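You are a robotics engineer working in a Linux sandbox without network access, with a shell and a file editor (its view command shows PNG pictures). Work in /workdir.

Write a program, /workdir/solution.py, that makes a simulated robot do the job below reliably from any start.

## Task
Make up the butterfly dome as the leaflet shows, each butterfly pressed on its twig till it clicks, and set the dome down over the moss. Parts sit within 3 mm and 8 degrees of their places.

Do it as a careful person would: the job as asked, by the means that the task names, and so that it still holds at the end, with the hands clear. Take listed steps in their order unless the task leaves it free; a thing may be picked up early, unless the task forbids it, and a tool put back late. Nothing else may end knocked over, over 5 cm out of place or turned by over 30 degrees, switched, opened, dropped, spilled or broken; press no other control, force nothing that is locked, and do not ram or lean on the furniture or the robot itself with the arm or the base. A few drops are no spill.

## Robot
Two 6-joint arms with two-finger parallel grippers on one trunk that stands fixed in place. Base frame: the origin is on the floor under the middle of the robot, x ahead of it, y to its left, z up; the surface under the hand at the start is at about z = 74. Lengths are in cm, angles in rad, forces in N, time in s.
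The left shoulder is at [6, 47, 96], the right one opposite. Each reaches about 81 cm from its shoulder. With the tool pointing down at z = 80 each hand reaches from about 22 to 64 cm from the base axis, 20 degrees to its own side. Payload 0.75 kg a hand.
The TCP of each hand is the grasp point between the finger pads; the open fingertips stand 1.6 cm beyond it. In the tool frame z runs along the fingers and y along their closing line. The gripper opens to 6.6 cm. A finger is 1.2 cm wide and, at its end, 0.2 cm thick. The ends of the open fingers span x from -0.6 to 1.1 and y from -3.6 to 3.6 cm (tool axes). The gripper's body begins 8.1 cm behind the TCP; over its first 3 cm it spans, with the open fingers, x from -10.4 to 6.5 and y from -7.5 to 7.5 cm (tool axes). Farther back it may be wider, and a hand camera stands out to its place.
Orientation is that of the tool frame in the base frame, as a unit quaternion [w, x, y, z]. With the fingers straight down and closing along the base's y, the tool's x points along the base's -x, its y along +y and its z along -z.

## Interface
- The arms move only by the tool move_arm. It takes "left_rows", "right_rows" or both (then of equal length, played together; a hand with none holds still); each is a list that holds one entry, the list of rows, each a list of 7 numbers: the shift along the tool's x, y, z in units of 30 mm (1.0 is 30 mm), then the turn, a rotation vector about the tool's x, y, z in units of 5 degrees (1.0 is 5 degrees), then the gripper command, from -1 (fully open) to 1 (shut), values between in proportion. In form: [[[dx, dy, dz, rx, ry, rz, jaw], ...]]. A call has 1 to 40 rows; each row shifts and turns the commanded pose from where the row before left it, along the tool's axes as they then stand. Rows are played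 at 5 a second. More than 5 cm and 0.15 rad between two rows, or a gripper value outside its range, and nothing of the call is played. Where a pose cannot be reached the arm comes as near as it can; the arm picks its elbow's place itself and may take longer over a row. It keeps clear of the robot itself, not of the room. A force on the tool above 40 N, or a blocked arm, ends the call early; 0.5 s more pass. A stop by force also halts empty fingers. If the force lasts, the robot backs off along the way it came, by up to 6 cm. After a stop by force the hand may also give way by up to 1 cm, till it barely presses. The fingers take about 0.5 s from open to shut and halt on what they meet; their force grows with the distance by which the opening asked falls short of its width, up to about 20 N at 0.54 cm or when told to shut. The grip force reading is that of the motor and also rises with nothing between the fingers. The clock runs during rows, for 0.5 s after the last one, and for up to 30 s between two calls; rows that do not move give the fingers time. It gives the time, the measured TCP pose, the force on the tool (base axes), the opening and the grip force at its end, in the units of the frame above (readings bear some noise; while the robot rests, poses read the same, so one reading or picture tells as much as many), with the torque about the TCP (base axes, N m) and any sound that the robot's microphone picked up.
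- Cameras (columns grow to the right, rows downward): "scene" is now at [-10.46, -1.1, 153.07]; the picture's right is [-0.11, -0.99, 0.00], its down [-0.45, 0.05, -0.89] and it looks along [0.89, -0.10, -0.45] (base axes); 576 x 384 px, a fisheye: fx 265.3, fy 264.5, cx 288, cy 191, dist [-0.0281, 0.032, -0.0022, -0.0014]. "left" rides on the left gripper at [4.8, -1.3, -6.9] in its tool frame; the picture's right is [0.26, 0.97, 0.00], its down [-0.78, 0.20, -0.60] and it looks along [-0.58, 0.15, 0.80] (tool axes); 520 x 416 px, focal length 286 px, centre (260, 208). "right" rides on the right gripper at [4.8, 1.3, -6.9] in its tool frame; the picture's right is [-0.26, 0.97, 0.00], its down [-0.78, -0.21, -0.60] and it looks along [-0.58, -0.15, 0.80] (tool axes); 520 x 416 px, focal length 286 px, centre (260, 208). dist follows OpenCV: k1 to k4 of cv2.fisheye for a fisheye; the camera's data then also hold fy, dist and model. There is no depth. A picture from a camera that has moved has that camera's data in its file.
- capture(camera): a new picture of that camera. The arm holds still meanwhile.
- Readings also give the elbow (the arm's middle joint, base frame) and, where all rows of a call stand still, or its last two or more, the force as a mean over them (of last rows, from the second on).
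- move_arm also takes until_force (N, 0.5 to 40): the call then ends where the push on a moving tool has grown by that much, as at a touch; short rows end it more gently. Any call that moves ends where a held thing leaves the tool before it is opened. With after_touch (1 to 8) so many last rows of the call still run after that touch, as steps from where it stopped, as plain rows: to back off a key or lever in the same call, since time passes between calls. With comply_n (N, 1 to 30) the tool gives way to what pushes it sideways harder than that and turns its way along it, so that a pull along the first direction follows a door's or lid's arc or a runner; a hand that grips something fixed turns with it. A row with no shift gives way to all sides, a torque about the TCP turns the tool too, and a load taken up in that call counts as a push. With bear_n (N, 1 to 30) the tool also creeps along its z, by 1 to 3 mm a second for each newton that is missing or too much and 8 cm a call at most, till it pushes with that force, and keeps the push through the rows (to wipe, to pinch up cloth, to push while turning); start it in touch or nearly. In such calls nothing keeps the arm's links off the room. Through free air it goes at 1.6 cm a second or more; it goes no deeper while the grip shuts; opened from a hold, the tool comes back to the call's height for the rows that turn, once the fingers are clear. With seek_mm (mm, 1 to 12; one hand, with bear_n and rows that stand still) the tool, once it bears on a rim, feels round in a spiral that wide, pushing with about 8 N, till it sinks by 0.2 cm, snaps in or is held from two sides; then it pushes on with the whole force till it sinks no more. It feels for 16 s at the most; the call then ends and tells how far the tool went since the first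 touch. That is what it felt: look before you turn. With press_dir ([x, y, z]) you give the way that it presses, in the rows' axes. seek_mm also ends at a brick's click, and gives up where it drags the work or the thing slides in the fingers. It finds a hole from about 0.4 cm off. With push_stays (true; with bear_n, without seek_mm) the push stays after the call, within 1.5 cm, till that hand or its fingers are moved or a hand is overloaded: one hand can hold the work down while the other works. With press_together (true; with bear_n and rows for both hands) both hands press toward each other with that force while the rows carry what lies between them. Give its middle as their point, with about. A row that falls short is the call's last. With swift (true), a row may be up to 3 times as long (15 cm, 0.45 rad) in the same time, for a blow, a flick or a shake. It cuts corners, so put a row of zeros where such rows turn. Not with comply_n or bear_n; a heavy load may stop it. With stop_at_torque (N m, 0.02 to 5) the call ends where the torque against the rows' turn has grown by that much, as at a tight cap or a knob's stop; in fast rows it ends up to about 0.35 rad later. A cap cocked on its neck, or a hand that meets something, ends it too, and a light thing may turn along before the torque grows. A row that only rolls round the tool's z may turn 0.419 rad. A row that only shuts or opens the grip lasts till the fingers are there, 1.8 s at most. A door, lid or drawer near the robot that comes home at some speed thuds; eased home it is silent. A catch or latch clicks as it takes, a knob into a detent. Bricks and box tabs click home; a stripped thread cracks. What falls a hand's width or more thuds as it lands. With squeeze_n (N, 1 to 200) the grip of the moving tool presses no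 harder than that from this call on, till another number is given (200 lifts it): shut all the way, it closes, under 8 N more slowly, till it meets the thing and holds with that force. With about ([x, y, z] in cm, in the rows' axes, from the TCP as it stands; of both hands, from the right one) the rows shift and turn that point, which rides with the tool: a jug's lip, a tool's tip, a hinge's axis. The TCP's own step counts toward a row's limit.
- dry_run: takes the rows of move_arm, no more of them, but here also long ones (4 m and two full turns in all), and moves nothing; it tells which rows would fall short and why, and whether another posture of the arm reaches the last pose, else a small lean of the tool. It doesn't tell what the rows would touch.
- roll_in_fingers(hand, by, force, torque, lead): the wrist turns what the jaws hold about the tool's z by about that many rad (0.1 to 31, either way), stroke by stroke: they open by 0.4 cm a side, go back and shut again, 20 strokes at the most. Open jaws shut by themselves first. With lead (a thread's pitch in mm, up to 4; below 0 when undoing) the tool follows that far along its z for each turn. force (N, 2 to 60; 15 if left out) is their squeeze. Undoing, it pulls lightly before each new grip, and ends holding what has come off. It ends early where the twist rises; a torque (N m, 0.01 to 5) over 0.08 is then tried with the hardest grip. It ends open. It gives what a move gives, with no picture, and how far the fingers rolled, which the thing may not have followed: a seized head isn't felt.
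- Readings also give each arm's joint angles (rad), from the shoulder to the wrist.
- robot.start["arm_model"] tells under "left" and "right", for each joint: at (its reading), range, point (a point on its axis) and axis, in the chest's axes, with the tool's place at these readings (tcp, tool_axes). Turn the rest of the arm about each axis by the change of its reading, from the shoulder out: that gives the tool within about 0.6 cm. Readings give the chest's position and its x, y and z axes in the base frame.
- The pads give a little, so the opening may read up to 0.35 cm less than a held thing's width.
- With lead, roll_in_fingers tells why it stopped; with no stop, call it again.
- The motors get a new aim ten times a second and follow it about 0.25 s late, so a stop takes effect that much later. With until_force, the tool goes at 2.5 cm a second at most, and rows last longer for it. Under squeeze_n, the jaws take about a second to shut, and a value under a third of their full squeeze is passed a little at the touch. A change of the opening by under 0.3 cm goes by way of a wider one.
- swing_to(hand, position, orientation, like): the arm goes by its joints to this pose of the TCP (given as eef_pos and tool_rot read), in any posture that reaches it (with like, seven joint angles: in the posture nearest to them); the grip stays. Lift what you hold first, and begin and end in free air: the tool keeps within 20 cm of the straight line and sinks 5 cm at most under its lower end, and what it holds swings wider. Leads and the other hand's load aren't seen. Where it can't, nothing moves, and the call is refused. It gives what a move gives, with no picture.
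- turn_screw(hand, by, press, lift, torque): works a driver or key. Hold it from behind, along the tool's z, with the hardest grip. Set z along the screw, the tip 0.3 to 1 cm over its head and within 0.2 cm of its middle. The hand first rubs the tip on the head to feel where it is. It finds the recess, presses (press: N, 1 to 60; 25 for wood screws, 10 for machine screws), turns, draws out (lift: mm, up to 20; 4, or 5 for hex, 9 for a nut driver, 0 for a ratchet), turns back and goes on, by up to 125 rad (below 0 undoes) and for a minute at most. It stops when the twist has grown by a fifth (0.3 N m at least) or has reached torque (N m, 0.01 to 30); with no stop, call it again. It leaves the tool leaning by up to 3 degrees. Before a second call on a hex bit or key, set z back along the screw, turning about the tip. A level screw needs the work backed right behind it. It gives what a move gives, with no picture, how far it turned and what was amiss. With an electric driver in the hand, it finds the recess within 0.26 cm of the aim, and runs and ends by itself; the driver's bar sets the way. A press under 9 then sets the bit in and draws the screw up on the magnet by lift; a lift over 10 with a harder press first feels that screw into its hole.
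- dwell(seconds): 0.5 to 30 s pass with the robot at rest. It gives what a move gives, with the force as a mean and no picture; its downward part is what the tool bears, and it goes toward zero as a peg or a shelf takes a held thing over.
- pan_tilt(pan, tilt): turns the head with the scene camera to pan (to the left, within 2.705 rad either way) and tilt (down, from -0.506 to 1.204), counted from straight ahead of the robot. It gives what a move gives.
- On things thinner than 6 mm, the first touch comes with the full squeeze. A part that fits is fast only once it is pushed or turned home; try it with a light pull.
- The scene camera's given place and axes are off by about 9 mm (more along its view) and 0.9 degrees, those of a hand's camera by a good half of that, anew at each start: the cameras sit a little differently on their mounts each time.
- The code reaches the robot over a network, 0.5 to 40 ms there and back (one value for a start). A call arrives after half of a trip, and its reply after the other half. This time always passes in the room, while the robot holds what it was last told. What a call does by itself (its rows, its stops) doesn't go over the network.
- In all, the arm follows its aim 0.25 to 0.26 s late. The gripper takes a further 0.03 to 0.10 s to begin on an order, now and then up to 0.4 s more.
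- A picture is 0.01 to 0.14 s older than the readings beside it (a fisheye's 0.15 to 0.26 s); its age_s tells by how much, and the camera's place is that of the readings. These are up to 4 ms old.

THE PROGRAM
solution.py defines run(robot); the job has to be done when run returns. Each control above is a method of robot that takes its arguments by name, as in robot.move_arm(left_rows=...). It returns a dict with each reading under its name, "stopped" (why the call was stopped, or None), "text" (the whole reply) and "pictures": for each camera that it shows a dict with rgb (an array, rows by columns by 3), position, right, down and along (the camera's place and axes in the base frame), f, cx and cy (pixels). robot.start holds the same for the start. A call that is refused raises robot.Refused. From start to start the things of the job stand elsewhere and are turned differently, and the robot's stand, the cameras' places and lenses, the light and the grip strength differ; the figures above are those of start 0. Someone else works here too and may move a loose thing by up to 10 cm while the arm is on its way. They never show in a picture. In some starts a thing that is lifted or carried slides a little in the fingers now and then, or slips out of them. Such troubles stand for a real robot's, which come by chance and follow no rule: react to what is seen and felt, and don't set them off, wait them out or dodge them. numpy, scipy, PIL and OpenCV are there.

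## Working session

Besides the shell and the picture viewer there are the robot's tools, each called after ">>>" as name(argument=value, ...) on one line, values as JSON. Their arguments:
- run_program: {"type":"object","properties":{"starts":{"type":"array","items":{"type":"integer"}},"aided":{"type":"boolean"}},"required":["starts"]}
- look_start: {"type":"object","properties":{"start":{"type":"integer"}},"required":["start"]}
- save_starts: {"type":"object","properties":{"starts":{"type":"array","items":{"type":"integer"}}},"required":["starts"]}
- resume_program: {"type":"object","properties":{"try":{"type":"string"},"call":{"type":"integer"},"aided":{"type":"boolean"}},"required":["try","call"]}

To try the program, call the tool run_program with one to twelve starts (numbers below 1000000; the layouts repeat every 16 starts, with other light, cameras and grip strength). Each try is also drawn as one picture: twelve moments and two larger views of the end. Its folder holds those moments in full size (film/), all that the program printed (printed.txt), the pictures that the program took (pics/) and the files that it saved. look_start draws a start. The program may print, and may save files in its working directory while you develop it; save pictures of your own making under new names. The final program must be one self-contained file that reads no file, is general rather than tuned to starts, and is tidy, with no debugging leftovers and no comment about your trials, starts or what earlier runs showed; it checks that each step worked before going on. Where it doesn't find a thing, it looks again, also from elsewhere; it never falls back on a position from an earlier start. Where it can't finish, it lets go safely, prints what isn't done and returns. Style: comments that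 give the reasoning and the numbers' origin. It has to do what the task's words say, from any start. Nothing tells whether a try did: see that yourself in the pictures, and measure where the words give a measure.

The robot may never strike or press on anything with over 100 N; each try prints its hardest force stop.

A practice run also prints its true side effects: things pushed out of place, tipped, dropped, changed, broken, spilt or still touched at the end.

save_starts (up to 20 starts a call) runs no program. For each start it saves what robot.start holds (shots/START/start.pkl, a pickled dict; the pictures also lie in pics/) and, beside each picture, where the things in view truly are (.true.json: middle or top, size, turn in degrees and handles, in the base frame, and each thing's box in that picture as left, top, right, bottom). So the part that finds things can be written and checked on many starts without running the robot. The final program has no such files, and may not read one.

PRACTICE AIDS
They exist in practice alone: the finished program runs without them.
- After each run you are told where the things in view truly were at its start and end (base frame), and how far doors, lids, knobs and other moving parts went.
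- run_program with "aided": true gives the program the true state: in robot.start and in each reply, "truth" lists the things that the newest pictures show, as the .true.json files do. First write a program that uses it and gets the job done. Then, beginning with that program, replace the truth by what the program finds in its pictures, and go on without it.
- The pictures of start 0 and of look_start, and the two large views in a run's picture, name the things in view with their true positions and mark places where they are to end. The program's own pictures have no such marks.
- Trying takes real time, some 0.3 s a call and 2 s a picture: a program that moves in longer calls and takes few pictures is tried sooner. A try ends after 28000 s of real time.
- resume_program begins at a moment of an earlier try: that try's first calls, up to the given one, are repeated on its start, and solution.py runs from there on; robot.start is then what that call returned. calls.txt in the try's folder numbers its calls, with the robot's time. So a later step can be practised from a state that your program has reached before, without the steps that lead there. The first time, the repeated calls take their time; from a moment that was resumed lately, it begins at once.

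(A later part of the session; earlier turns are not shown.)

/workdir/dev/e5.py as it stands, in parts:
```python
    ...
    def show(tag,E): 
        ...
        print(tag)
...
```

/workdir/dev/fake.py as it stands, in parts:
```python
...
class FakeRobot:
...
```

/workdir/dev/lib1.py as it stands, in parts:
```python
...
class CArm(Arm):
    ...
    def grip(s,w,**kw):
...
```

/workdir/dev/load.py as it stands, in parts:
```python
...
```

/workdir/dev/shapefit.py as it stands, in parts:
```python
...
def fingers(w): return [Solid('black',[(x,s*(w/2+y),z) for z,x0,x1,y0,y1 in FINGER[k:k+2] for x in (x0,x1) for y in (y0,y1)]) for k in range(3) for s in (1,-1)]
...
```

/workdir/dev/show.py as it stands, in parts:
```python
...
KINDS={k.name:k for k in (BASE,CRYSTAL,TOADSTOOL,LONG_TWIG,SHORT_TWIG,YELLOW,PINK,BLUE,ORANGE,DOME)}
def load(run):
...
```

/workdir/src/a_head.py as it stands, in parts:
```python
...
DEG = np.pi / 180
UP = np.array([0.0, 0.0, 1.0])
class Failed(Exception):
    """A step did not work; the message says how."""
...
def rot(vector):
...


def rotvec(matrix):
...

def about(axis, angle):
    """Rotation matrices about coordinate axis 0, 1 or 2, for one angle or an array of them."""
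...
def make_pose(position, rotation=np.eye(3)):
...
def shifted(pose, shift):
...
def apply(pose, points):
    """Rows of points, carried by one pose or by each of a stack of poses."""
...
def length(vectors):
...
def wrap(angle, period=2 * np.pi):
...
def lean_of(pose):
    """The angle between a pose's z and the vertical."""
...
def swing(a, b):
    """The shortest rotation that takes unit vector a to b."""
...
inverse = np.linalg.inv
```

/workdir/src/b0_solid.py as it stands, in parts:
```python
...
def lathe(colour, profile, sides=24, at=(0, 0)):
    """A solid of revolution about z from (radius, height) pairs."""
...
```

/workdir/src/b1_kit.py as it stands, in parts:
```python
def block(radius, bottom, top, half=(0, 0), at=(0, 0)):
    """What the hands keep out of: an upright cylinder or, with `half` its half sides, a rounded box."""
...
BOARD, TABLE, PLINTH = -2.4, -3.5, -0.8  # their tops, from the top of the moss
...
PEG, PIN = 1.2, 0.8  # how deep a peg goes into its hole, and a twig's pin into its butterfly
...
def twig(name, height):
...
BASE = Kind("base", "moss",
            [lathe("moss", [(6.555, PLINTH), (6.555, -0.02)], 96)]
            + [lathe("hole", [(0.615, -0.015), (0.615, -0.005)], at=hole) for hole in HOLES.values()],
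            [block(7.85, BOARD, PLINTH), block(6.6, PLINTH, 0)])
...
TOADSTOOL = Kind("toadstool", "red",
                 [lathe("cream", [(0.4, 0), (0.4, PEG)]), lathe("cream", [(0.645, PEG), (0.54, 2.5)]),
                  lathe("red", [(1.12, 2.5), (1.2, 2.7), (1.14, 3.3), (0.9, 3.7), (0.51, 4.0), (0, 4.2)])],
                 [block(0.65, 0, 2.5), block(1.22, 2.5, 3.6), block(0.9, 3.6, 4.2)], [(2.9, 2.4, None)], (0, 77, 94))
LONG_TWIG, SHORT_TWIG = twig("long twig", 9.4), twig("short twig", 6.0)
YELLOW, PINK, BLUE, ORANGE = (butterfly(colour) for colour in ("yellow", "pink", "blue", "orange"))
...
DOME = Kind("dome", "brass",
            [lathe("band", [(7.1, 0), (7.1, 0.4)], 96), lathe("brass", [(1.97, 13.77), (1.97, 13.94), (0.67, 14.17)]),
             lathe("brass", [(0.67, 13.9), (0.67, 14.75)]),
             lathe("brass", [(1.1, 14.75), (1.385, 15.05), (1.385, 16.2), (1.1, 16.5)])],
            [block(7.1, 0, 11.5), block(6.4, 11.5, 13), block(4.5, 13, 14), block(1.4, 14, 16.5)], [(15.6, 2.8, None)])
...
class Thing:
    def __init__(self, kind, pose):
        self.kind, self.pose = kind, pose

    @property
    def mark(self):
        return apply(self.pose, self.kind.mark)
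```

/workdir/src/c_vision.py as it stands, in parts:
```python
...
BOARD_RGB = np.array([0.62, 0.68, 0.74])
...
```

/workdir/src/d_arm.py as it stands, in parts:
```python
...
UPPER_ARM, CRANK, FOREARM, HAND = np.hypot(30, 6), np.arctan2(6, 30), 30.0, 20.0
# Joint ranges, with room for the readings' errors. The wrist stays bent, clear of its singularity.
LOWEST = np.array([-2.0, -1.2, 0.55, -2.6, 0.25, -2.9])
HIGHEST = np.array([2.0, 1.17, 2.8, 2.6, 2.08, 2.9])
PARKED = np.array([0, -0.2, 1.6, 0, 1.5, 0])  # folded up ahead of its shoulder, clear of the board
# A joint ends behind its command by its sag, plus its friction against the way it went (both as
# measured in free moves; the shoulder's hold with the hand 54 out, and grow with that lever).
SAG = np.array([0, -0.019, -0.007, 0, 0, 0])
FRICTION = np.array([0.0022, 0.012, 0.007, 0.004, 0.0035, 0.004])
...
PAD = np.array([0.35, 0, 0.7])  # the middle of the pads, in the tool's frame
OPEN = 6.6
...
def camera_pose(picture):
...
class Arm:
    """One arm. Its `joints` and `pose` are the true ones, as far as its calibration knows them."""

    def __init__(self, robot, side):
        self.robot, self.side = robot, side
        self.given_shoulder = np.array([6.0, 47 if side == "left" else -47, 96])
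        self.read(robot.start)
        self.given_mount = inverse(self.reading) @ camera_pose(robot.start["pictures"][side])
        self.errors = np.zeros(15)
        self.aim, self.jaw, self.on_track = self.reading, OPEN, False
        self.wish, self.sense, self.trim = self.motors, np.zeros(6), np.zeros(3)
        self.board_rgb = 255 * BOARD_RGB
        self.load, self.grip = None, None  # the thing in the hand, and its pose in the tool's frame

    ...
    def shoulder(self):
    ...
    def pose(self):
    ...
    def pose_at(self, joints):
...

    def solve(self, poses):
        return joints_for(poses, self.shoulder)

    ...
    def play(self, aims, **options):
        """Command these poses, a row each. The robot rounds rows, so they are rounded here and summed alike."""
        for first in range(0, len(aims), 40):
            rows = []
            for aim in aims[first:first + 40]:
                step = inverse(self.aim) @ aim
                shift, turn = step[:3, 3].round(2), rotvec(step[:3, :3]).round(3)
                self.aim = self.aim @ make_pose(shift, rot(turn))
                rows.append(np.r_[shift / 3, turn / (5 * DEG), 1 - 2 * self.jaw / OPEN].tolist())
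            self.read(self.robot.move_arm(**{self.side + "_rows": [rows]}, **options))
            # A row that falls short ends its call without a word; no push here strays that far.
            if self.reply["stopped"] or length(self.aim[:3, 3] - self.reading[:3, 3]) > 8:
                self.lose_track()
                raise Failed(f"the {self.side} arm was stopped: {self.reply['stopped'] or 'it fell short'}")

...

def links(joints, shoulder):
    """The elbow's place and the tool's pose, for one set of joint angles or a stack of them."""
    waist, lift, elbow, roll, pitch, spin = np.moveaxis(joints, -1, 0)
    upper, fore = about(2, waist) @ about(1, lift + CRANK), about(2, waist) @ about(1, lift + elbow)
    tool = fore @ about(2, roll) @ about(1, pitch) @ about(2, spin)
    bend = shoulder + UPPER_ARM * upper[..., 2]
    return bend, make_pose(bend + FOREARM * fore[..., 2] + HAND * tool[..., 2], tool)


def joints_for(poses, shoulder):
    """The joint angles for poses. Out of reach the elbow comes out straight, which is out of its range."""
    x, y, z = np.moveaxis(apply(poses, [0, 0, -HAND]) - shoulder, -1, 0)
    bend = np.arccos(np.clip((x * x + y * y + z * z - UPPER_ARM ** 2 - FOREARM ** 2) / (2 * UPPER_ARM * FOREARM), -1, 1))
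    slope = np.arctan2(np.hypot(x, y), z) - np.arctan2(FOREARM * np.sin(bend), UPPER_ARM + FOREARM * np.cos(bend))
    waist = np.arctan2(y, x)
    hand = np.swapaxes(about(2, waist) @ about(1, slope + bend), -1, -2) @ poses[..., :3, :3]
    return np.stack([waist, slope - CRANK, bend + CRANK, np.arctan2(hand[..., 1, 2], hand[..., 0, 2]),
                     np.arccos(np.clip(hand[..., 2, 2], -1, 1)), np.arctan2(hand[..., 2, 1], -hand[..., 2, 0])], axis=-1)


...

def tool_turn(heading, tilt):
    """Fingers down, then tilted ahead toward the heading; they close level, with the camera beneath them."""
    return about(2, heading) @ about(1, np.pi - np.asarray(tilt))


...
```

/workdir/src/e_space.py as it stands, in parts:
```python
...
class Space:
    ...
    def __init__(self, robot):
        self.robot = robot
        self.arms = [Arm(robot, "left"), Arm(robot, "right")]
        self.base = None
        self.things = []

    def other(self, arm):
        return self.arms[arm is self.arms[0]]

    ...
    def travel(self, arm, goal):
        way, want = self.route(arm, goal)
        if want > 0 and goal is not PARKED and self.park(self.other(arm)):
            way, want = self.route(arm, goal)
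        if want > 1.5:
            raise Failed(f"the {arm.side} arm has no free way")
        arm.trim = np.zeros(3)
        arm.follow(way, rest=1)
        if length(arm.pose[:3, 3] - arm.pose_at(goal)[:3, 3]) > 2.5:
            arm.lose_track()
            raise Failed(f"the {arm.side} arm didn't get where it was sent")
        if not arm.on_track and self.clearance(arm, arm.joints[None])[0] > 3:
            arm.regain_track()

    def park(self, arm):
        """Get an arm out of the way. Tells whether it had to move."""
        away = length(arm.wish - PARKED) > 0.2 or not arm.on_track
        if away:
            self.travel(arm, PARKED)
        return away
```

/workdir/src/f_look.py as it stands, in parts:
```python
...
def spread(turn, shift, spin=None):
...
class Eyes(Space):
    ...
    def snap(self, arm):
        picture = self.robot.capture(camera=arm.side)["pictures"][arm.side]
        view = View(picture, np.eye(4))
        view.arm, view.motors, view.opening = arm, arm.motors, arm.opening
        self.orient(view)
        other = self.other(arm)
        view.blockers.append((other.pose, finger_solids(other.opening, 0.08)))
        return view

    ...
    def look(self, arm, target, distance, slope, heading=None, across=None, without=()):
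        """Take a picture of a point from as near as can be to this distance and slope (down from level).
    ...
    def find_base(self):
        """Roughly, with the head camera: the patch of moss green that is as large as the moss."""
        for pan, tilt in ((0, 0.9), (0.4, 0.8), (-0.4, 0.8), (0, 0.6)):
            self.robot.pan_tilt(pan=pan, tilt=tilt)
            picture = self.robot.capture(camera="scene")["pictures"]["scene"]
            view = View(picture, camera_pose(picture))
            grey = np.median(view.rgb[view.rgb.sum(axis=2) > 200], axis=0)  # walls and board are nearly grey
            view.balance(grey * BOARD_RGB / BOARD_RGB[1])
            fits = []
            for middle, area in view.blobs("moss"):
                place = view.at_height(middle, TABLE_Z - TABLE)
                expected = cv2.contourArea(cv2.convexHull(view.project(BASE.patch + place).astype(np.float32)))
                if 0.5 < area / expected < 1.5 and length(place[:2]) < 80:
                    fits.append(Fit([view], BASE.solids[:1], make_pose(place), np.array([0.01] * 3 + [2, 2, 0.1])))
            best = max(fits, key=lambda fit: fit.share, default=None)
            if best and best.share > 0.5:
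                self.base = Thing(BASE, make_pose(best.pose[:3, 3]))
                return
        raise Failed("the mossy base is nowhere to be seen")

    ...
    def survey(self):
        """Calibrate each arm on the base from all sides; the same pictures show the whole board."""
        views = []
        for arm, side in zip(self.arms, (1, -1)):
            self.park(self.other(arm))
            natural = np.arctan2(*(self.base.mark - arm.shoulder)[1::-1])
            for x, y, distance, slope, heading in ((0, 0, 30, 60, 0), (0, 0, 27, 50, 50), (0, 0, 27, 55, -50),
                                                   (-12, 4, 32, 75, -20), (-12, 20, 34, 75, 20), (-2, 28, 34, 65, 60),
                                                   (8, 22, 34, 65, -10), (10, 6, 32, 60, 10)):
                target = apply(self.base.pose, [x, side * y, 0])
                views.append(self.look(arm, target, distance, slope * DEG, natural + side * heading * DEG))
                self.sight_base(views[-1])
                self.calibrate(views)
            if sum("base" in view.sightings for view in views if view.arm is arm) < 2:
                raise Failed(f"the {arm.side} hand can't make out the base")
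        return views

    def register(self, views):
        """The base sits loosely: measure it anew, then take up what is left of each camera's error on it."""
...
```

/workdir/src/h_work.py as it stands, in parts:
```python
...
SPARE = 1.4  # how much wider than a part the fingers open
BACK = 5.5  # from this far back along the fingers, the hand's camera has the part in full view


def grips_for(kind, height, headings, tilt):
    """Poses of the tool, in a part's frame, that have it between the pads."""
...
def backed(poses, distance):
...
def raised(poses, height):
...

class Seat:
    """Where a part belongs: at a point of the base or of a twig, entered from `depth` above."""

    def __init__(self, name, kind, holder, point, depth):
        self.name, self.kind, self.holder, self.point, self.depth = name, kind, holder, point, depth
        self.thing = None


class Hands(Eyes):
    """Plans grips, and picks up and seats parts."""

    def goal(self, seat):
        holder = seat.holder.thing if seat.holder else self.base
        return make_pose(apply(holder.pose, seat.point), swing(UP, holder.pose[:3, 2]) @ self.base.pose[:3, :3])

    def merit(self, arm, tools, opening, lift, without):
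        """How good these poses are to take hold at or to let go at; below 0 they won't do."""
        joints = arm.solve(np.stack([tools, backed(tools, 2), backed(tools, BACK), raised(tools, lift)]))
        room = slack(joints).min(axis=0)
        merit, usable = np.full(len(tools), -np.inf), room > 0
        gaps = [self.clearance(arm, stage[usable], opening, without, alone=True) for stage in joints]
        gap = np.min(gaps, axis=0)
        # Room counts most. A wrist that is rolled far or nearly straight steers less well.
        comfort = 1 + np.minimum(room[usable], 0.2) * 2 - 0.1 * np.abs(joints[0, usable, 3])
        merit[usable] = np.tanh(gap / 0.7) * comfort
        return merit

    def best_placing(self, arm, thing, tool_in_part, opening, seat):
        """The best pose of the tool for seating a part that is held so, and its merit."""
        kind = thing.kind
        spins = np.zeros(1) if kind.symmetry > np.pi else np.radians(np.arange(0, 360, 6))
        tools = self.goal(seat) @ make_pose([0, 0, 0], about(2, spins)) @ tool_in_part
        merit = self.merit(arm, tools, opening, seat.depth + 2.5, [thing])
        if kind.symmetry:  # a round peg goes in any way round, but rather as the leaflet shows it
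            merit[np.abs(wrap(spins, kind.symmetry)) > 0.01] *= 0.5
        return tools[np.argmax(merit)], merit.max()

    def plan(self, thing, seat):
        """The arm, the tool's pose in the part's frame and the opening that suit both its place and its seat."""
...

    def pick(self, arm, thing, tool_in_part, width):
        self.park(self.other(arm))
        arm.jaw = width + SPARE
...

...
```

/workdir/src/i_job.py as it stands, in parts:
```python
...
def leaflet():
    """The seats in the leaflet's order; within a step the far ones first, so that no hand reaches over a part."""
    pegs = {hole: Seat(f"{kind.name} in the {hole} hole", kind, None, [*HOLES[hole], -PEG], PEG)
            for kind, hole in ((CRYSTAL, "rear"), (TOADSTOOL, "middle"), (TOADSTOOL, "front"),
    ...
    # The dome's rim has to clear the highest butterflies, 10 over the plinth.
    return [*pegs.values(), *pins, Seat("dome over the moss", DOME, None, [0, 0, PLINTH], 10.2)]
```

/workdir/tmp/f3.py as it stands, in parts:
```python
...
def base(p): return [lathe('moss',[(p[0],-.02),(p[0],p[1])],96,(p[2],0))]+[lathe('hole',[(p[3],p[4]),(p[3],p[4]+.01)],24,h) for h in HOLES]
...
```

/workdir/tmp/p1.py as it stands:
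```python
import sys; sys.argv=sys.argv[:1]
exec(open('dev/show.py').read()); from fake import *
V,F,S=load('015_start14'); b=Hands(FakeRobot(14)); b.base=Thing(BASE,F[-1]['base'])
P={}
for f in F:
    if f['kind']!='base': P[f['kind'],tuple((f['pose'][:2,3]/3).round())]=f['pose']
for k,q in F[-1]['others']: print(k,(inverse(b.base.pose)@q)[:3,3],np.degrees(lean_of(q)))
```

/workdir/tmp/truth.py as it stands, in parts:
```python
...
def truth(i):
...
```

```bash
cd /workdir; cat >> tmp/p1.py <<'E'
b.things=[Thing(KINDS[k],q) for k,q in F[-1]['others']]+[Thing(PINK,F[-1]['pose'])]
seats=leaflet(); seats[5].thing=b.things[3]; seat=seats[9]; th=b.things[6]; arm=b.arms[1]
for tilt in range(0,60,10):
    g=grips_for(BLUE,1.3,np.radians([33,-33,147,-147]),tilt*DEG)
    T=b.goal(seat)@g
    print(tilt,b.merit(arm,th.pose@g,5.5,3,[th]),b.merit(arm,T,5.5,3.3,[th]),arm.solve(T[0]),arm.solve(raised(T[0],3.3)),arm.solve(backed(th.pose@g[0],BACK)))
E
python3 tmp/p1.py | tail -6
```

```text
0 [-1.3  -1.4  -1.29  -inf] [-inf -inf -inf -inf] [0.8  1.22 0.2  0.01 1.73 0.23] [0.8  1.17 0.2  0.01 1.78 0.23] [ 0.66  0.64  1.37 -0.    1.13  0.08]
10 [ 0.37 -1.3  -1.38  -inf] [-inf -inf -inf -inf] [ 0.82  1.21  0.2  -0.03  1.56  0.24] [ 0.82  1.16  0.2  -0.03  1.61  0.24] [ 0.67  0.51  1.62 -0.02  0.84  0.1 ]
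20 [ 1.33  1.11 -1.37  -inf] [-inf -inf -inf -inf] [ 0.83  1.22  0.2  -0.08  1.39  0.26] [ 0.83  1.16  0.2  -0.08  1.44  0.26] [ 0.67  0.42  1.83 -0.07  0.55  0.15]
30 [ -inf  1.28 -1.35  -inf] [1.21 -inf -inf -inf] [ 0.84  0.96  0.74 -0.16  0.94  0.34] [ 0.84  0.94  0.67 -0.15  1.03  0.32] [ 0.69  0.36  2.02 -0.23  0.25  0.31]
40 [ -inf  1.27 -1.24  -inf] [1.33 -inf -inf -inf] [ 0.86  0.84  1.04 -0.32  0.6   0.49] [ 0.86  0.8   1.01 -0.28  0.68  0.45] [ 0.7   0.34  2.18 -2.36  0.11  2.45]
50 [-inf 1.25 -inf -inf] [1.02 -inf -inf -inf] [ 0.87  0.79  1.24 -0.72  0.35  0.89] [ 0.87  0.74  1.22 -0.6   0.41  0.77] [ 0.71  0.38  2.31 -2.89  0.43  3.  ]
```

```bash
cd /workdir; cp -r src tmp/src_ctx2; python3 - <<'E'
import re
p='src/d_arm.py'; s=open(p).read()
def rep(a,b):
    global s
    assert s.count(a)==1,(s.count(a),a); s=s.replace(a,b)
def cut(a,b,new):
    global s
    i=s.index(a); j=s.index(b,i); s=s[:i]+new+s[j:]
rep('''# Joint ranges, with room for the readings' errors. The wrist stays bent, clear of its singularity.
LOWEST = np.array([-2.0, -1.2, 0.55, -2.6, 0.25, -2.9])''','''# Joint ranges, with room for the readings' errors. The wrist works bent, up or down, clear of its singularity.
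LOWEST = np.array([-2.0, -1.2, 0.55, -2.6, 0.17, -2.9])''')
rep('''PARKED = np.array([0, -0.2, 1.6, 0, 1.5, 0])  # folded up ahead of its shoulder, clear of the board
''','')
cut('    def __init__(self, robot, side):','    @property\n    def shoulder','''    def __init__(self, call, start, side):
        self.call, self.side, self.sign = call, side, 1 if side == "left" else -1
        self.given_shoulder = np.array([6.0, 47 * self.sign, 96])
        # Out of the other's way, 35 over the table, with its own half of the board in view.
        self.parked = np.array([-0.4 * self.sign, -0.15, 1.55, 0, 1.8, 0])
        self.read(start)
        self.given_mount = inverse(self.reading) @ camera_pose(start["pictures"][side])
        self.errors = np.zeros(15)
        self.aim, self.jaw, self.on_track = self.reading, OPEN, False
        self.wish, self.sense, self.trim = self.motors, np.zeros(6), np.zeros(6)
        self.board_rgb = 255 * BOARD_RGB
        self.load, self.grip, self.width = None, None, 0  # the thing held, its pose in the tool's frame, its width

    def read(self, reply):
        turn = Rotation.from_quat(np.roll(reply[self.side + "_tool_rot"], -1)).as_matrix()
        self.reading = make_pose(reply[self.side + "_eef_pos"], turn)
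        self.bent_up = reply[self.side + "_joint angles"][5] < 0
        self.opening = reply[self.side + "_grip_width"]

    @property
    def motors(self):
        return joints_for(self.reading, self.given_shoulder, self.bent_up)  # finer than the angles as read

''')
rep('''    def solve(self, poses):
        return joints_for(poses, self.shoulder)''','''    def solve(self, poses, bent_up=None):
        return joints_for(poses, self.shoulder, bent_up)''')
cut('            self.read(self.robot.move_arm','def links(','''            stop = self.call("move_arm", **{self.side + "_rows": [rows]}, **options)["stopped"]
            # A row that falls short ends its call without a word; no push here strays that far.
            if stop or length(self.aim[:3, 3] - self.reading[:3, 3]) > 8:
                self.lose_track()
                raise Failed(f"the {self.side} arm was stopped: {stop or 'it fell short'}")

    def lose_track(self):
        """After a stop the commanded pose is known only roughly."""
        self.aim, self.wish, self.trim, self.on_track = self.reading, self.joints, np.zeros(6), False

    def regain_track(self):
        """Rows are relative, but a swing is absolute: one to where the hand is makes the command known."""
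        turn = np.roll(Rotation.from_matrix(self.aim[:3, :3]).as_quat(), 1)
        self.call("swing_to", hand=self.side, position=self.aim[:3, 3].tolist(), orientation=turn.tolist())
        self.on_track = True

    def follow(self, way, rest=0):
        """Go through these joint angles, each joint commanded ahead by what friction takes from it."""
        aims = []
        for joints in way:
            self.sense = np.clip(self.sense + 4 * (joints - self.wish) / FRICTION, -1, 1)
            self.wish = joints
            lead = SAG + self.sense * FRICTION
            lead[1] *= length(apply(self.pose_at(joints), [0, 0, -10])[:2] - self.shoulder[:2]) / 54
            aims.append(links(joints - self.errors[:6] + lead + self.trim, self.given_shoulder)[1])
        self.play(aims + aims[-1:] * rest)

    def glide(self, goal, step=0.15):
        """Go straight to a pose, `step` a row, and learn from the miss how to aim the next glide."""
        self.wish, start = self.joints, self.pose
        shift, turn = goal[:3, 3] - start[:3, 3], rotvec(goal[:3, :3] @ start[:3, :3].T)
        shares = np.linspace(0, 1, 3 + int(max(length(shift), 15 * length(turn)) / step))[1:, None]
        way = self.solve(make_pose(start[:3, 3] + shares * shift, rot(shares * turn) @ start[:3, :3]), self.bent_up)
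        if slack(way).min() < min(-0.1, slack(self.wish)):
            raise Failed(f"the {self.side} arm doesn't reach that far")
        self.follow(way)
        self.trim = np.clip(self.trim + 0.35 * (self.wish - self.joints), -0.03, 0.03)

    def nudge(self, shift):
        """Shift the command as it stands. No joint's lead changes, so the hand goes straightest."""
        self.play([shifted(self.aim, share * shift) for share in (1 / 3, 2 / 3, 1)])

    def relax(self):
        """Command the joints to where they are, so that they push no more."""
        self.wish, self.sense = self.joints, np.zeros(6)
        self.follow([self.wish], rest=1)

    def set_jaw(self, opening, **options):
        self.jaw = opening
        self.play([self.aim] * 5, **options)


''')
cut('def joints_for(','def tool_turn','''def joints_for(poses, shoulder, bent_up=None):
    """The joint angles for poses. Out of reach the elbow comes out straight, which is out of its range.

    Unless told which way, the wrist bends down, and up only where the forearm would else roll over 2 rad.
    """
    x, y, z = np.moveaxis(apply(poses, [0, 0, -HAND]) - shoulder, -1, 0)
    bend = np.arccos(np.clip((x * x + y * y + z * z - UPPER_ARM ** 2 - FOREARM ** 2) / (2 * UPPER_ARM * FOREARM), -1, 1))
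    slope = np.arctan2(np.hypot(x, y), z) - np.arctan2(FOREARM * np.sin(bend), UPPER_ARM + FOREARM * np.cos(bend))
    waist = np.arctan2(y, x)
    hand = np.swapaxes(about(2, waist) @ about(1, slope + bend), -1, -2) @ poses[..., :3, :3]
    roll, spin = np.arctan2(hand[..., 1, 2], hand[..., 0, 2]), np.arctan2(hand[..., 2, 1], -hand[..., 2, 0])
    up = np.abs(roll) > 2 if bent_up is None else bent_up
    pitch = np.arccos(np.clip(hand[..., 2, 2], -1, 1)) * (1 - 2 * up)
    return np.stack([waist, slope - CRANK, bend + CRANK, wrap(roll + np.pi * up), pitch, wrap(spin + np.pi * up)], -1)


def slack(joints):
    """How far the joints are from the nearest end of a range (negative: beyond it)."""
    joints = np.where(np.arange(6) == 4, np.abs(joints), joints)
    return np.min(np.minimum(joints - LOWEST, HIGHEST - joints), axis=-1)


''')
open(p,'w').write(s)

p='src/e_space.py'; s=open(p).read()
cut('        self.arms = [Arm','    def other','''        self.arms = [Arm(self.call, robot.start, side) for side in ("left", "right")]
        self.base = None
        self.things = []
        self.heard = ""

    def call(self, control, **arguments):
        """Use a control. An arm at rest creeps, so both are read from every reply."""
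        try:
            reply = getattr(self.robot, control)(**arguments)
        except self.robot.Refused as refusal:
            for arm in self.arms:
                arm.lose_track()
            raise Failed(f"the robot refused {control}: {refusal}") from None
        self.heard += " ".join(line for line in reply["text"].splitlines() if line.startswith("heard"))
        if control != "capture":
            for arm in self.arms:
                arm.read(reply)
        return reply

''')
rep('goal is not PARKED','goal is not arm.parked'); rep('arm.trim = np.zeros(3)','arm.trim = np.zeros(6)')
rep('arm.wish - PARKED','arm.wish - arm.parked'); rep('(arm, PARKED)','(arm, arm.parked)')
open(p,'w').write(s)

p='src/f_look.py'; s=open(p).read()
rep('''self.robot.capture(camera=arm.side)["pictures"][arm.side]
''','''self.call("capture", camera=arm.side)["pictures"][arm.side]
        arm.reading = camera_pose(picture) @ inverse(arm.given_mount)
''')
rep('self.robot.pan_tilt(pan','self.call("pan_tilt", pan'); rep('self.robot.capture(camera="scene")','self.call("capture", camera="scene")')
rep('for arm, side in zip(self.arms, (1, -1)):','for arm in self.arms:'); s=s.replace('side * y','arm.sign * y').replace('side * heading','arm.sign * heading')
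open(p,'w').write(s)

p='src/b1_kit.py'; s=open(p).read()
cut('[lathe("cream", [(0.4, 0)','[block(0.65, 0, 2.5)','''[lathe("cream", [(0.4, 0), (0.4, 1.28)]), lathe("cream", [(0.68, 1.28), (0.51, 2.57)]),
                  lathe("red", [(1.13, 2.57), (1.2, 2.77), (1.22, 3.3), (1.04, 3.7), (0.77, 4.0), (0.25, 4.27)])],
                 ''')
rep('[block(0.65, 0, 2.5), block(1.22, 2.5, 3.6), block(0.9, 3.6, 4.2)], [(2.9,','[block(0.68, 0, 2.5), block(1.22, 2.5, 3.7), block(0.9, 3.7, 4.2)], [(3.0,')
open(p,'w').write(s)

p='src/h_work.py'; s=open(p).read()
cut('class Seat:','class Hands','''class Seat:
    """Where a part belongs: at a point of the base or of a twig.

    The part has to come straight down from `clear` above it, and fits closely for the last `depth` of that.
    """

    def __init__(self, name, kind, holder, point, depth, clear=0):
        self.name, self.kind, self.holder, self.point = name, kind, holder, point
        self.depth, self.clear = depth, max(depth, clear)
        self.thing = None


''')
rep('''        joints = arm.solve(np.stack([tools, backed(tools, 2), backed(tools, BACK), raised(tools, lift)]))
        room = slack(joints).min(axis=0)
''','''        stages = np.stack([tools, backed(tools, 2), backed(tools, BACK), raised(tools, lift / 2), raised(tools, lift)])
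        joints = arm.solve(stages, arm.solve(tools)[:, 4] < 0)
        room = np.minimum(slack(joints).min(axis=0), 1.2 - np.ptp(joints[..., 3], axis=0))
''')
rep('seat.depth + 2.5, [thing])','seat.clear + HOVER, [thing])')
rep('''full view
''','''full view
HOVER = 2.2  # how high over all that is near its seat a part arrives
''')
s=s[:s.index('    def pick(')]+'''    def grasp(self, arm, thing, tool_in_part, width):
        self.park(self.other(arm))
        arm.jaw = width + SPARE
        self.travel(arm, arm.solve(backed(thing.pose @ tool_in_part, BACK)))
        fit = self.fit([self.snap(arm)], thing.kind, thing.pose, np.array([0.02, 0.02, 0.1, 0.2, 0.2, 0.08]), [thing],
                       frame=make_pose(thing.mark))
        if fit.share < 0.4:
            raise Failed(f"the {thing.kind.name} isn't where it was")
        thing.pose = fit.pose
        for distance in (3.5, 2.0, 0.8, 0):
            arm.glide(backed(thing.pose @ tool_in_part, distance), 0.5)
        arm.set_jaw(0, squeeze_n=6)  # softly first, so that the first finger to touch doesn't flick it away
        arm.set_jaw(0, squeeze_n=200)
        if abs(arm.opening + 0.15 - width) > 0.6:
            raise Failed(f"the fingers closed to {arm.opening:.1f} on the {thing.kind.name}")
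        arm.load, arm.grip, arm.width = thing, inverse(arm.pose) @ thing.pose, width

    def lift(self, arm):
        start = arm.pose
        for height in (0.6, 1.5, 3):
            arm.glide(raised(start, height), 0.3)
        self.measure_grip(arm, [self.snap(arm)])

    def release(self, arm):
        arm.relax()
        arm.set_jaw(arm.width + SPARE)
        arm.load, start = None, arm.pose
        for distance in (0.8, 2.2, BACK):
            arm.glide(raised(backed(start, distance), 0.15 * distance), 0.5)

    def measure_grip(self, arm, views):
        """See how the part sits in the fingers. They fix it across the pads, but it may slide or swing in them."""
        thing, pads = arm.load, arm.pose @ make_pose(PAD)
        doubt = np.array([0.04, 0.1, 0.04, 0.25, 0.1, 0.25])
        fit = self.fit(views, thing.kind, arm.pose @ arm.grip, doubt, [thing], frame=pads)
        if fit.share < 0.55:
            slides = [make_pose([x, 0, z], about(1, turn)) for x, z, turn in np.vstack([np.eye(3), -np.eye(3), [0, 0, 0]]) * [0.8, 0.8, 0.3]]
            fit = max([fit] + [self.fit(views, thing.kind, pads @ slide @ make_pose(-PAD) @ arm.grip, 2 * doubt, [thing],
                                        frame=pads, reaches=(24, 18, 12, 8, 5, 3, 2, 2)) for slide in slides],
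                      key=lambda fit: fit.share)
        if fit.share < 0.3:
            raise Failed(f"the {thing.kind.name} can't be made out in the fingers")
        thing.pose, arm.grip = fit.pose, inverse(arm.pose) @ fit.pose

    def watch(self, arm, seat):
        """Look at the held part and its seat with both hands. Gives the part's offset from the seat."""
        views = [self.snap(arm), self.snap(self.other(arm))]
        arm.load.pose = arm.pose @ arm.grip
        self.register(views)
        self.measure_grip(arm, views)
        if seat.holder:
            self.refit(views, seat.holder.thing, spread(0.03, 0.05))
        return arm.load.pose[:3, 3] - self.goal(seat)[:3, 3]

    def refit(self, views, thing, doubt):
        fit = self.fit(views, thing.kind, thing.pose, doubt, [thing])
        if fit.share > 0.4:
            thing.pose = fit.pose
        return fit.share > 0.4

    def seated_tool(self, arm, seat):
        """The pose of the tool that has the part in its seat, turned no more than that takes."""
        goal, held = self.goal(seat), (arm.pose_at(arm.wish) @ arm.grip)[:3, :3]
        if arm.load.kind.symmetry < np.pi:
            goal[:3, :3] = swing(held[:, 2], goal[:3, 2]) @ held
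        return goal @ inverse(arm.grip)

    def bring(self, arm, seat):
        """Carry the part over its seat, and set the other hand to watch it from the side."""
        tool, merit = self.best_placing(arm, arm.load, inverse(arm.grip), arm.width + SPARE, seat)
        if merit < -0.3:
            raise Failed(f"the {arm.load.kind.name} can't be seated as it is held")
        self.travel(arm, arm.solve(raised(tool, seat.clear + HOVER)))
        mouth = self.goal(seat)[:3, 3] + seat.depth * UP
        heading = np.arctan2(*(mouth - (arm.pose @ arm.mount)[:3, 3])[1::-1])
        if seat.kind is DOME:
            self.look(self.other(arm), mouth + 5 * UP, 26, 35 * DEG, across=heading, without=self.things)
        else:
            self.look(self.other(arm), mouth + 0.5 * UP, 17, (20 if seat.holder else 35) * DEG, across=heading)

    def insert(self, arm, seat):
        """Lower the part to its seat's mouth by eye, and press it home; if it lands on the rim, aim anew."""
        self.heard = ""
        for _ in range(8):
            height = self.watch(arm, seat)[2]
            tool = self.seated_tool(arm, seat)
            for level in np.arange(seat.depth + 0.8, height, 0.6)[::-1]:
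                arm.glide(raised(tool, level), 0.2)
            self.watch(arm, seat)
            tool = self.seated_tool(arm, seat)
            # The joints move in steps of about 0.1 at the hand, so a glide ends within 0.07 only by luck.
            for level in np.linspace(0.6, 0.35, 6):
                arm.glide(raised(tool, seat.depth + level))
                if length(self.offset(arm, tool)[:2]) < 0.07:
                    break
            self.press(arm, tool, seat)
            if seat.holder and "snap" in self.heard:
                return
            if not seat.holder and self.offset(arm, tool)[2] < seat.depth / 2:
                offset = self.watch(arm, seat)
                if offset[2] < 0.3 and length(offset[:2]) < 0.4:
                    return
            arm.relax()
            arm.glide(raised(arm.pose, seat.depth + HOVER - self.offset(arm, tool)[2]), 0.3)
        raise Failed(f"the {arm.load.kind.name} won't go home")

    @staticmethod
    def offset(arm, tool):
        """By the readings, where the held part's foot is from where it would be with the tool in this pose."""
        return apply(arm.pose, arm.grip[:3, 3]) - apply(tool, arm.grip[:3, 3])

    def press(self, arm, tool, seat):
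        """Go down in small steps till the part stays behind the command; each cm of that is some 5 N."""
        level = self.offset(arm, tool)[2]
        while not (seat.holder and "snap" in self.heard):
            offset = self.offset(arm, tool)
            # On the rim, push only as hard as slides it down a chamfer; once it is in, enough to seat it.
            enough = 0.8 if offset[2] > 0.6 * seat.depth else 3.0 if seat.holder else 1.2
            if offset[2] - level > enough or offset[2] < -0.7:
                return
            arm.nudge(np.r_[-0.35 * offset[:2], -0.25])
            level -= 0.25

    def check(self, thing, seat):
        """With the fingers off it, see whether a part sits in its seat."""
        views = [self.snap(arm) for arm in self.arms]
        goal = self.goal(seat)
        thing.pose = make_pose(goal[:3, 3], swing(thing.pose[:3, 2], goal[:3, 2]) @ thing.pose[:3, :3])
        self.register(views)
        if seat.holder:
            self.refit(views, seat.holder.thing, spread(0.03, 0.05))
        return self.refit(views, thing, spread(0.05, 0.2)) and self.sits(thing, seat)

    def sits(self, thing, seat):
        """Whether a part is within the task's 0.3 cm and 8 degrees of its seat."""
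        gap = inverse(self.goal(seat)) @ thing.pose
        turn = length(rotvec(gap[:3, :3])) if thing.kind.symmetry > np.pi else lean_of(gap)
        return length(gap[:3, 3]) < 0.3 and turn < 8 * DEG
'''
open(p,'w').write(s)
p='src/i_job.py'; s=open(p).read()
rep('-PEG], PEG)','-PEG], PEG + 0.1)'); rep('[0, 0, PLINTH], 10.2)','[0, 0, PLINTH], -PLINTH, 10.2)')
open(p,'w').write(s)
E
cat tmp/truth.py | head -30; ls shots
```

```text
import json,pickle,sys
def truth(i):
    T={}
    for c in ['scene','left','right']:
        for t in json.load(open(f'shots/{i}/pics/000_{c}.true.json'))['things']:
            T[(t['name'],tuple(t.get('centre',[])))]=t
    return list(T.values())
if __name__=='__main__':
  for i in range(16):
    d=pickle.load(open(f'shots/{i}/start.pkl','rb'))
    s=f'{i}: '
    T=truth(i)
    for t in T:
        n=t['name']
        if n in('toadstool','crystal point','clear dome','mossy base'):
            s+=f"{t['name'].split()[0][:5]}{t['centre']}y{t['yaw']:.0f}{'T%d'%t['tilt'] if t['tilt'] else ''} "
        elif 'twig' in n or n.endswith('butterfly') or 'project board' in n:
            if t['yaw']!=-90 or t['tilt']: s+=str(t)
        else: s+='\n   '+str(t)+'\n   '
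    print(s)
0
1
10
100
11
12
1234
13
14
15
2
217
3
31
4
4242
5
54321
6
7
777777
8
9
90001
```

```bash
cd /workdir; cat > dev/plans.py <<'E'
import sys; args=sys.argv[1:]; sys.argv=sys.argv[:1]
exec(open('dev/show.py').read()); from fake import *
sys.path.insert(0,'tmp'); from truth import truth
BX={0:(49.5,3.5),4:(49.5,3.5),5:(49.5,3.5),1:(54.5,-1.5),2:(49.5,-1.5),10:(49.5,-1.5),12:(49.5,-1.5),14:(49.5,-1.5),3:(49.5,-6.5),6:(44.5,3.5),9:(44.5,3.5),7:(44.5,-1.5),13:(44.5,-1.5),8:(39.5,-1.5),11:(49.5,-11.5),15:(59.5,-1.5)}
def world(n,cls=None):
    b=(cls or Hands)(FakeRobot(n)); b.base=Thing(BASE,make_pose([*BX[n],77.45]))
    add=lambda k,x,y,z:b.things.append(Thing(k,b.base.pose@make_pose([x,y,z])))
    for k,x in ((LONG_TWIG,-10.5),(SHORT_TWIG,-4.5),(LONG_TWIG,1.5),(SHORT_TWIG,7.5)): add(k,x,16,-2.25)
    for k,x,y in ((YELLOW,-11.9,-15),(ORANGE,-11.9,-23.5),(BLUE,-4.4,-15),(PINK,-4.4,-23.5)): add(k,x,y,-1.35)
    add(DOME,7.3,-20,-2.4)
    for t in truth(n):
        if t['name'] in('toadstool','crystal point'):
            k=KINDS[t['name'].split()[0]]; R=about(2,(t['yaw']+90)*DEG)@about(1,t['tilt']*DEG); b.things.append(Thing(k,make_pose(t['centre']-R@(k.corners.min(0)+k.corners.max(0))/2,R)))
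            if t['tilt']: print('   ',t)
    return b
if __name__=='__main__':
  for n in map(int,args or range(16)):
    b=world(n); seats=leaflet(); out=[]
    for seat in seats:
        c=[(b.plan(t,seat),t) for t in b.things if t.kind is seat.kind and t not in [s.thing for s in seats]]
        if not c: out.append('?'); continue
        (m,p),thing=max(c,key=lambda x:x[0][0])
        out.append('%s %.1f'%(seat.kind.name[:2],m)+(' %s%.0f'%(p[0].side[0],np.degrees(np.arcsin(-p[1][2,0]))) if p else ' NONE'))
        if p:
            up=[p[0].solve(T)[4]<0 for T in (thing.pose@p[1],b.best_placing(p[0],thing,p[1],p[2]+SPARE,seat)[0])]; out[-1]+='^'*up[0]+'*'*up[1]
        thing.pose=b.goal(seat); seat.thing=thing
    print(n,' | '.join(out),flush=True)
E
timeout 570 python3 dev/plans.py
```

```text
Traceback (most recent call last):
  File "/workdir/dev/plans.py", line 25, in <module>
    up=[p[0].solve(T)[4]<0 for T in (thing.pose@p[1],b.best_placing(p[0],thing,p[1],p[2]+SPARE,seat)[0])]; out[-1]+='^'*up[0]+'*'*up[1]
                                                                                                                    ~~~^~~~~~
TypeError: can't multiply sequence by non-int of type 'numpy.bool'
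```

```bash
cd /workdir; sed -i "s/up=\[p\[0\].solve(T)\[4\]<0 for/up=[int(p[0].solve(T)[4]<0) for/" dev/plans.py; timeout 570 python3 dev/plans.py
```

```text
0 cr 1.5 l30 | to 1.4 l25 | to 1.4 l30 | lo 1.6 l30 | sh 1.5 l30 | lo 1.7 l30 | sh 1.7 l30 | ye 1.5 l35 | pi 1.4 r25 | bl 1.2 l40 | or 1.5 r45^ | do 1.2 r45
1 cr 1.1 l50^ | to 1.3 l40 | to 1.2 l40 | lo 1.3 r45 | sh 1.2 l40 | lo 1.6 l35 | sh 1.7 l30 | ye 1.1 r45^ | pi 1.6 r25 | bl 0.4 r50^ | or 1.5 r45^ | do 1.2 r45
2 cr 1.5 r35 | to 1.4 l25 | to 1.1 l35 | lo 1.5 l35 | sh 1.4 l35 | lo 1.7 l30 | sh 1.7 l30 | ye 1.6 r20 | pi 1.3 r25 | bl 1.2 r30 | or 1.4 r40^ | do 1.3 r35
    {'name': 'toadstool', 'centre': [30.5, -13.4, 75.1], 'size': [2.5, 2.5, 4.2], 'yaw': 113.0, 'tilt': 77, 'foot_top_z': [73.3, 76.8]}
3 cr 1.6 r30 | to 1.3 l40 | to 0.0 NONE | lo 1.7 r30 | sh 1.5 r40 | lo 1.6 l35 | sh 1.7 l30 | ye 1.6 r15 | pi 1.3 r20 | bl 1.7 r20 | or 1.5 r10 | do 1.3 r30
4 cr 1.6 l30 | to 1.5 l25 | to 1.4 l30 | lo 1.6 l30 | sh 1.5 l30 | lo 1.7 l30 | sh 1.7 l30 | ye 1.5 l35 | pi 1.4 r25 | bl 1.2 l40 | or 1.5 r45^ | do 1.2 r45
5 ? | to 1.5 l30 | to 1.4 l30 | lo 1.7 l30 | sh 1.5 l30 | lo 1.7 l25 | sh 1.7 l30 | ye 1.5 l35 | pi 1.4 r25 | bl 1.2 l40 | or 1.5 r45^ | do 1.2 r45
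6 cr 1.6 l25 | to 1.4 l30 | to 1.4 l25 | lo 1.6 l30 | sh 1.5 l20 | lo 1.7 l25 | sh 1.7 l25 | ye 1.6 l30 | pi 1.2 r25 | bl 1.4 l35 | or 1.4 r40^ | do 1.3 r35
    {'name': 'crystal point', 'centre': [25.6, 11.6, 74.8], 'size': [1.6, 1.9, 5.4], 'yaw': 37.0, 'tilt': 87, 'foot_top_z': [73.4, 76.1]}
7 cr 0.0 NONE | to 1.4 r30 | to 1.2 l30 | lo 1.6 r35 | sh 1.5 l30 | lo 1.7 l25 | sh 1.7 l30 | ye 1.6 r15 | pi 1.3 r20 | bl 1.6 r20 | or 1.5 r10 | do 1.3 r30
8 ? | to 1.4 l25 | to 1.4 l30 | lo 1.7 l30 | sh 1.5 l25 | lo 1.7 l30 | sh 1.6 l30 | ye 1.6 r15 | pi 1.3 r20 | bl 1.5 r20 | or 1.5 r10 | do 1.3 r30
9 cr 1.6 l30 | to 1.4 l30 | to 1.2 l5 | lo 1.6 l30 | sh 1.5 l20 | lo 1.7 l25 | sh 1.7 l25 | ye 1.6 l30 | pi 1.2 r25 | bl 1.4 l35 | or 1.4 r40^ | do 1.3 r35
10 cr 0.7 l30 | to 1.4 l30 | to 1.3 l30 | lo 1.5 l35 | sh 1.4 l35 | lo 1.7 l30 | sh 1.7 l30 | ye 1.6 r20 | pi 1.3 r25 | bl 1.2 r30 | or 1.4 r40^ | do 1.3 r35
11 cr 1.6 r30 | to 1.1 r35 | to 0.1 l55 | lo 1.7 r30 | sh 1.7 r25 | lo 1.6 r35 | sh 1.6 l40 | ye 1.6 r10 | pi 1.3 r20 | bl 1.6 r20 | or 1.5 r10 | do 1.3 r30
12 cr 1.3 r40 | to 1.4 l30 | to 0.0 NONE | lo 1.5 l35 | sh 1.4 l35 | lo 1.7 l30 | sh 1.7 l30 | ye 1.6 r20 | pi 1.3 r25 | bl 1.2 r30 | or 1.4 r40^ | do 1.3 r35
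    {'name': 'toadstool', 'centre': [44.2, 33.8, 75.3], 'size': [2.5, 2.5, 4.2], 'yaw': 175.0, 'tilt': 94, 'foot_top_z': [73.7, 76.9]}
13 cr 1.3 l25 | to 0.4 r-40 | to 0.0 NONE | lo 1.6 r35 | sh 1.5 l30 | lo 1.7 l25 | sh 1.7 l30 | ye 1.6 r15 | pi 1.3 r20 | bl 1.6 r20 | or 1.5 r10 | do 1.3 r30
14 cr 1.4 l40 | to 1.5 r30 | to 1.4 l30 | lo 1.5 l35 | sh 1.4 l35 | lo 1.7 l30 | sh 1.7 l30 | ye 1.6 r20 | pi 1.3 r25 | bl 1.2 r30 | or 1.4 r40^ | do 1.3 r35
15 cr 0.0 NONE | to 1.2 r45 | to 1.2 l50^ | lo 1.0 r75^* | sh 0.9 l50 | lo 1.3 l45 | sh 1.6 l40 | ye 0.6 r50^ | pi 1.6 r25 | bl 0.0 NONE | or 1.3 r45^ | do 1.1 r55
```

```bash
cd /workdir; python3 tmp/truth.py | grep -v "^   {" | tr -d '\n' | sed 's/\([0-9]*\): /\n\1: /g; s/  */ /g; s/clear[^ ]* [^ ]* [^ ]* //g' | cut -c1-170; cat > tmp/p2.py <<'E'
__name__='x'; exec(open('dev/plans.py').read())
for n in (15,1):
  b=world(n); seats=leaflet()
  for seat in seats[:9]:
    t=[t for t in b.things if t.kind is seat.kind and t not in [s.thing for s in seats]][0]; t.pose=b.goal(seat); seat.thing=t
  seat=seats[9]; th=[t for t in b.things if t.kind is BLUE][0]
  for arm in b.arms:
    for tilt in range(30,80,10):
      g=grips_for(BLUE,1.3,np.radians([33,-33,90,-90]),tilt*DEG); T=b.goal(seat)@g
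      print(n,arm.side,tilt,b.merit(arm,th.pose@g,5.5,3,[th]),b.merit(arm,T,5.5,3.3,[th]))
E
python3 tmp/p2.py
```

```text
0: toads[56.4, 34.1, 77.2]y52 toads[59.3, 23.8, 77.2]y60 cryst[63.6, 15.9, 77.8]y-105 mossy[49.5, 3.5, 76.3]y-90 
1: toads[52.3, 18.8, 77.2]y102 toads[68.3, 18.2, 77.2]y164 cryst[57.3, 28.8, 77.8]y151 mossy[54.5, -1.5, 76.3]y-90 
2: toads[66.1, 15.3, 76.1]y-103 toads[30.5, 22.3, 76.1]y33 cryst[37.2, 8.1, 77.8]y-48 mossy[49.5, -1.5, 76.3]y-90 
3: toads[30.5, -13.4, 75.1]y113T77 toads[39.8, 27.6, 76.1]y-59 cryst[37.1, 2.3, 77.8]y-92 mossy[49.5, -6.5, 76.3]y-90 
4: toads[33.6, 2.7, 77.2]y100 toads[39.6, 35.6, 77.2]y-45 cryst[50.7, 35.8, 77.8]y-52 mossy[49.5, 3.5, 76.3]y-90 
5: toads[43.4, 23.2, 77.2]y-21 toads[51.8, 36.0, 77.2]y-9 mossy[49.5, 3.5, 76.3]y-90 
6: toads[30.0, 16.2, 77.2]y-171 toads[55.7, 11.0, 77.2]y102 cryst[55.3, 26.1, 77.8]y179 mossy[44.5, 3.5, 76.3]y-90 
7: toads[28.1, 14.1, 77.2]y-157 toads[60.3, 11.0, 76.1]y-72 cryst[25.6, 11.6, 74.8]y37T87 mossy[44.5, -1.5, 76.3]y-90 
8: toads[54.1, 18.5, 77.2]y-19 toads[31.2, 19.3, 77.2]y-179 mossy[39.5, -1.5, 76.3]y-90 
9: toads[30.5, 32.5, 77.2]y-141 toads[26.8, 24.0, 76.1]y44 cryst[51.7, 33.0, 77.8]y-55 mossy[44.5, 3.5, 76.3]y-90 
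10: toads[65.3, 21.1, 76.1]y63 toads[30.3, 1.9, 76.1]y49 cryst[55.3, 10.8, 77.8]y-51 mossy[49.5, -1.5, 76.3]y-90 
11: toads[61.3, 4.8, 77.2]y159 toads[60.2, -4.3, 77.2]y73 cryst[29.5, -11.3, 76.7]y49 mossy[49.5, -11.5, 76.3]y-90 
12: toads[36.5, 22.3, 77.2]y-17 toads[63.8, -0.3, 77.2]y-42 cryst[45.9, 9.0, 77.8]y-71 mossy[49.5, -1.5, 76.3]y-90 
13: toads[44.2, 33.8, 75.3]y175T94 toads[57.5, -7.8, 77.2]y-95 cryst[55.4, 16.5, 77.8]y-146 mossy[44.5, -1.5, 76.3]y-90 
14: toads[45.4, 26.7, 77.2]y16 toads[33.1, 4.0, 77.2]y-129 cryst[56.2, 30.8, 77.8]y161 mossy[49.5, -1.5, 76.3]y-90 
15: toads[44.6, 17.1, 77.2]y12 toads[44.6, -3.8, 77.2]y-128 cryst[61.9, 19.3, 77.8]y178 mossy[59.5, -1.5, 76.3]y-90 
15 left 30 [-inf -inf -inf -inf] [-inf -inf -inf -inf]
15 left 40 [-inf -inf -inf -inf] [-inf -inf -inf -inf]
15 left 50 [-inf -inf -inf -inf] [-inf  1.3 -inf -inf]
15 left 60 [-inf -inf -inf -inf] [-inf -inf -inf -inf]
15 left 70 [-inf -inf -inf -inf] [-inf 0.98 -inf -inf]
15 right 30 [ 1.33  1.28 -1.34  -inf] [-inf -inf -inf -inf]
15 right 40 [ -inf  1.27 -1.31  -inf] [-inf -inf -inf -inf]
15 right 50 [ -inf  1.22 -1.29  -inf] [1.09 -inf -inf -inf]
15 right 60 [-0.37  0.31 -1.26  -inf] [0.76 -inf -inf -inf]
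15 right 70 [-1.36 -0.95 -1.1   -inf] [0.26 -inf -inf -inf]
1 left 30 [-inf -inf -inf -inf] [-inf 1.05 -inf -inf]
1 left 40 [-inf -inf -inf -inf] [-inf 1.36 -inf -inf]
1 left 50 [-inf -inf -inf -inf] [-inf 1.15 -inf 0.98]
1 left 60 [-inf -inf -inf -inf] [-inf 0.82 -inf 1.08]
1 left 70 [-inf -inf -inf -inf] [-inf 1.23 -inf 1.02]
1 right 30 [ 1.12  1.28 -1.33  -inf] [-inf -inf -inf -inf]
1 right 40 [ -inf  1.26 -1.3   -inf] [1.32 -inf -inf -inf]
1 right 50 [ 0.33  1.25 -1.28  -inf] [1.23 -inf -inf -inf]
1 right 60 [-0.28  0.25 -1.26  -inf] [0.77 -inf -inf -inf]
1 right 70 [-1.37 -1.12 -1.24  -inf] [0.33 -inf -inf -inf]
```

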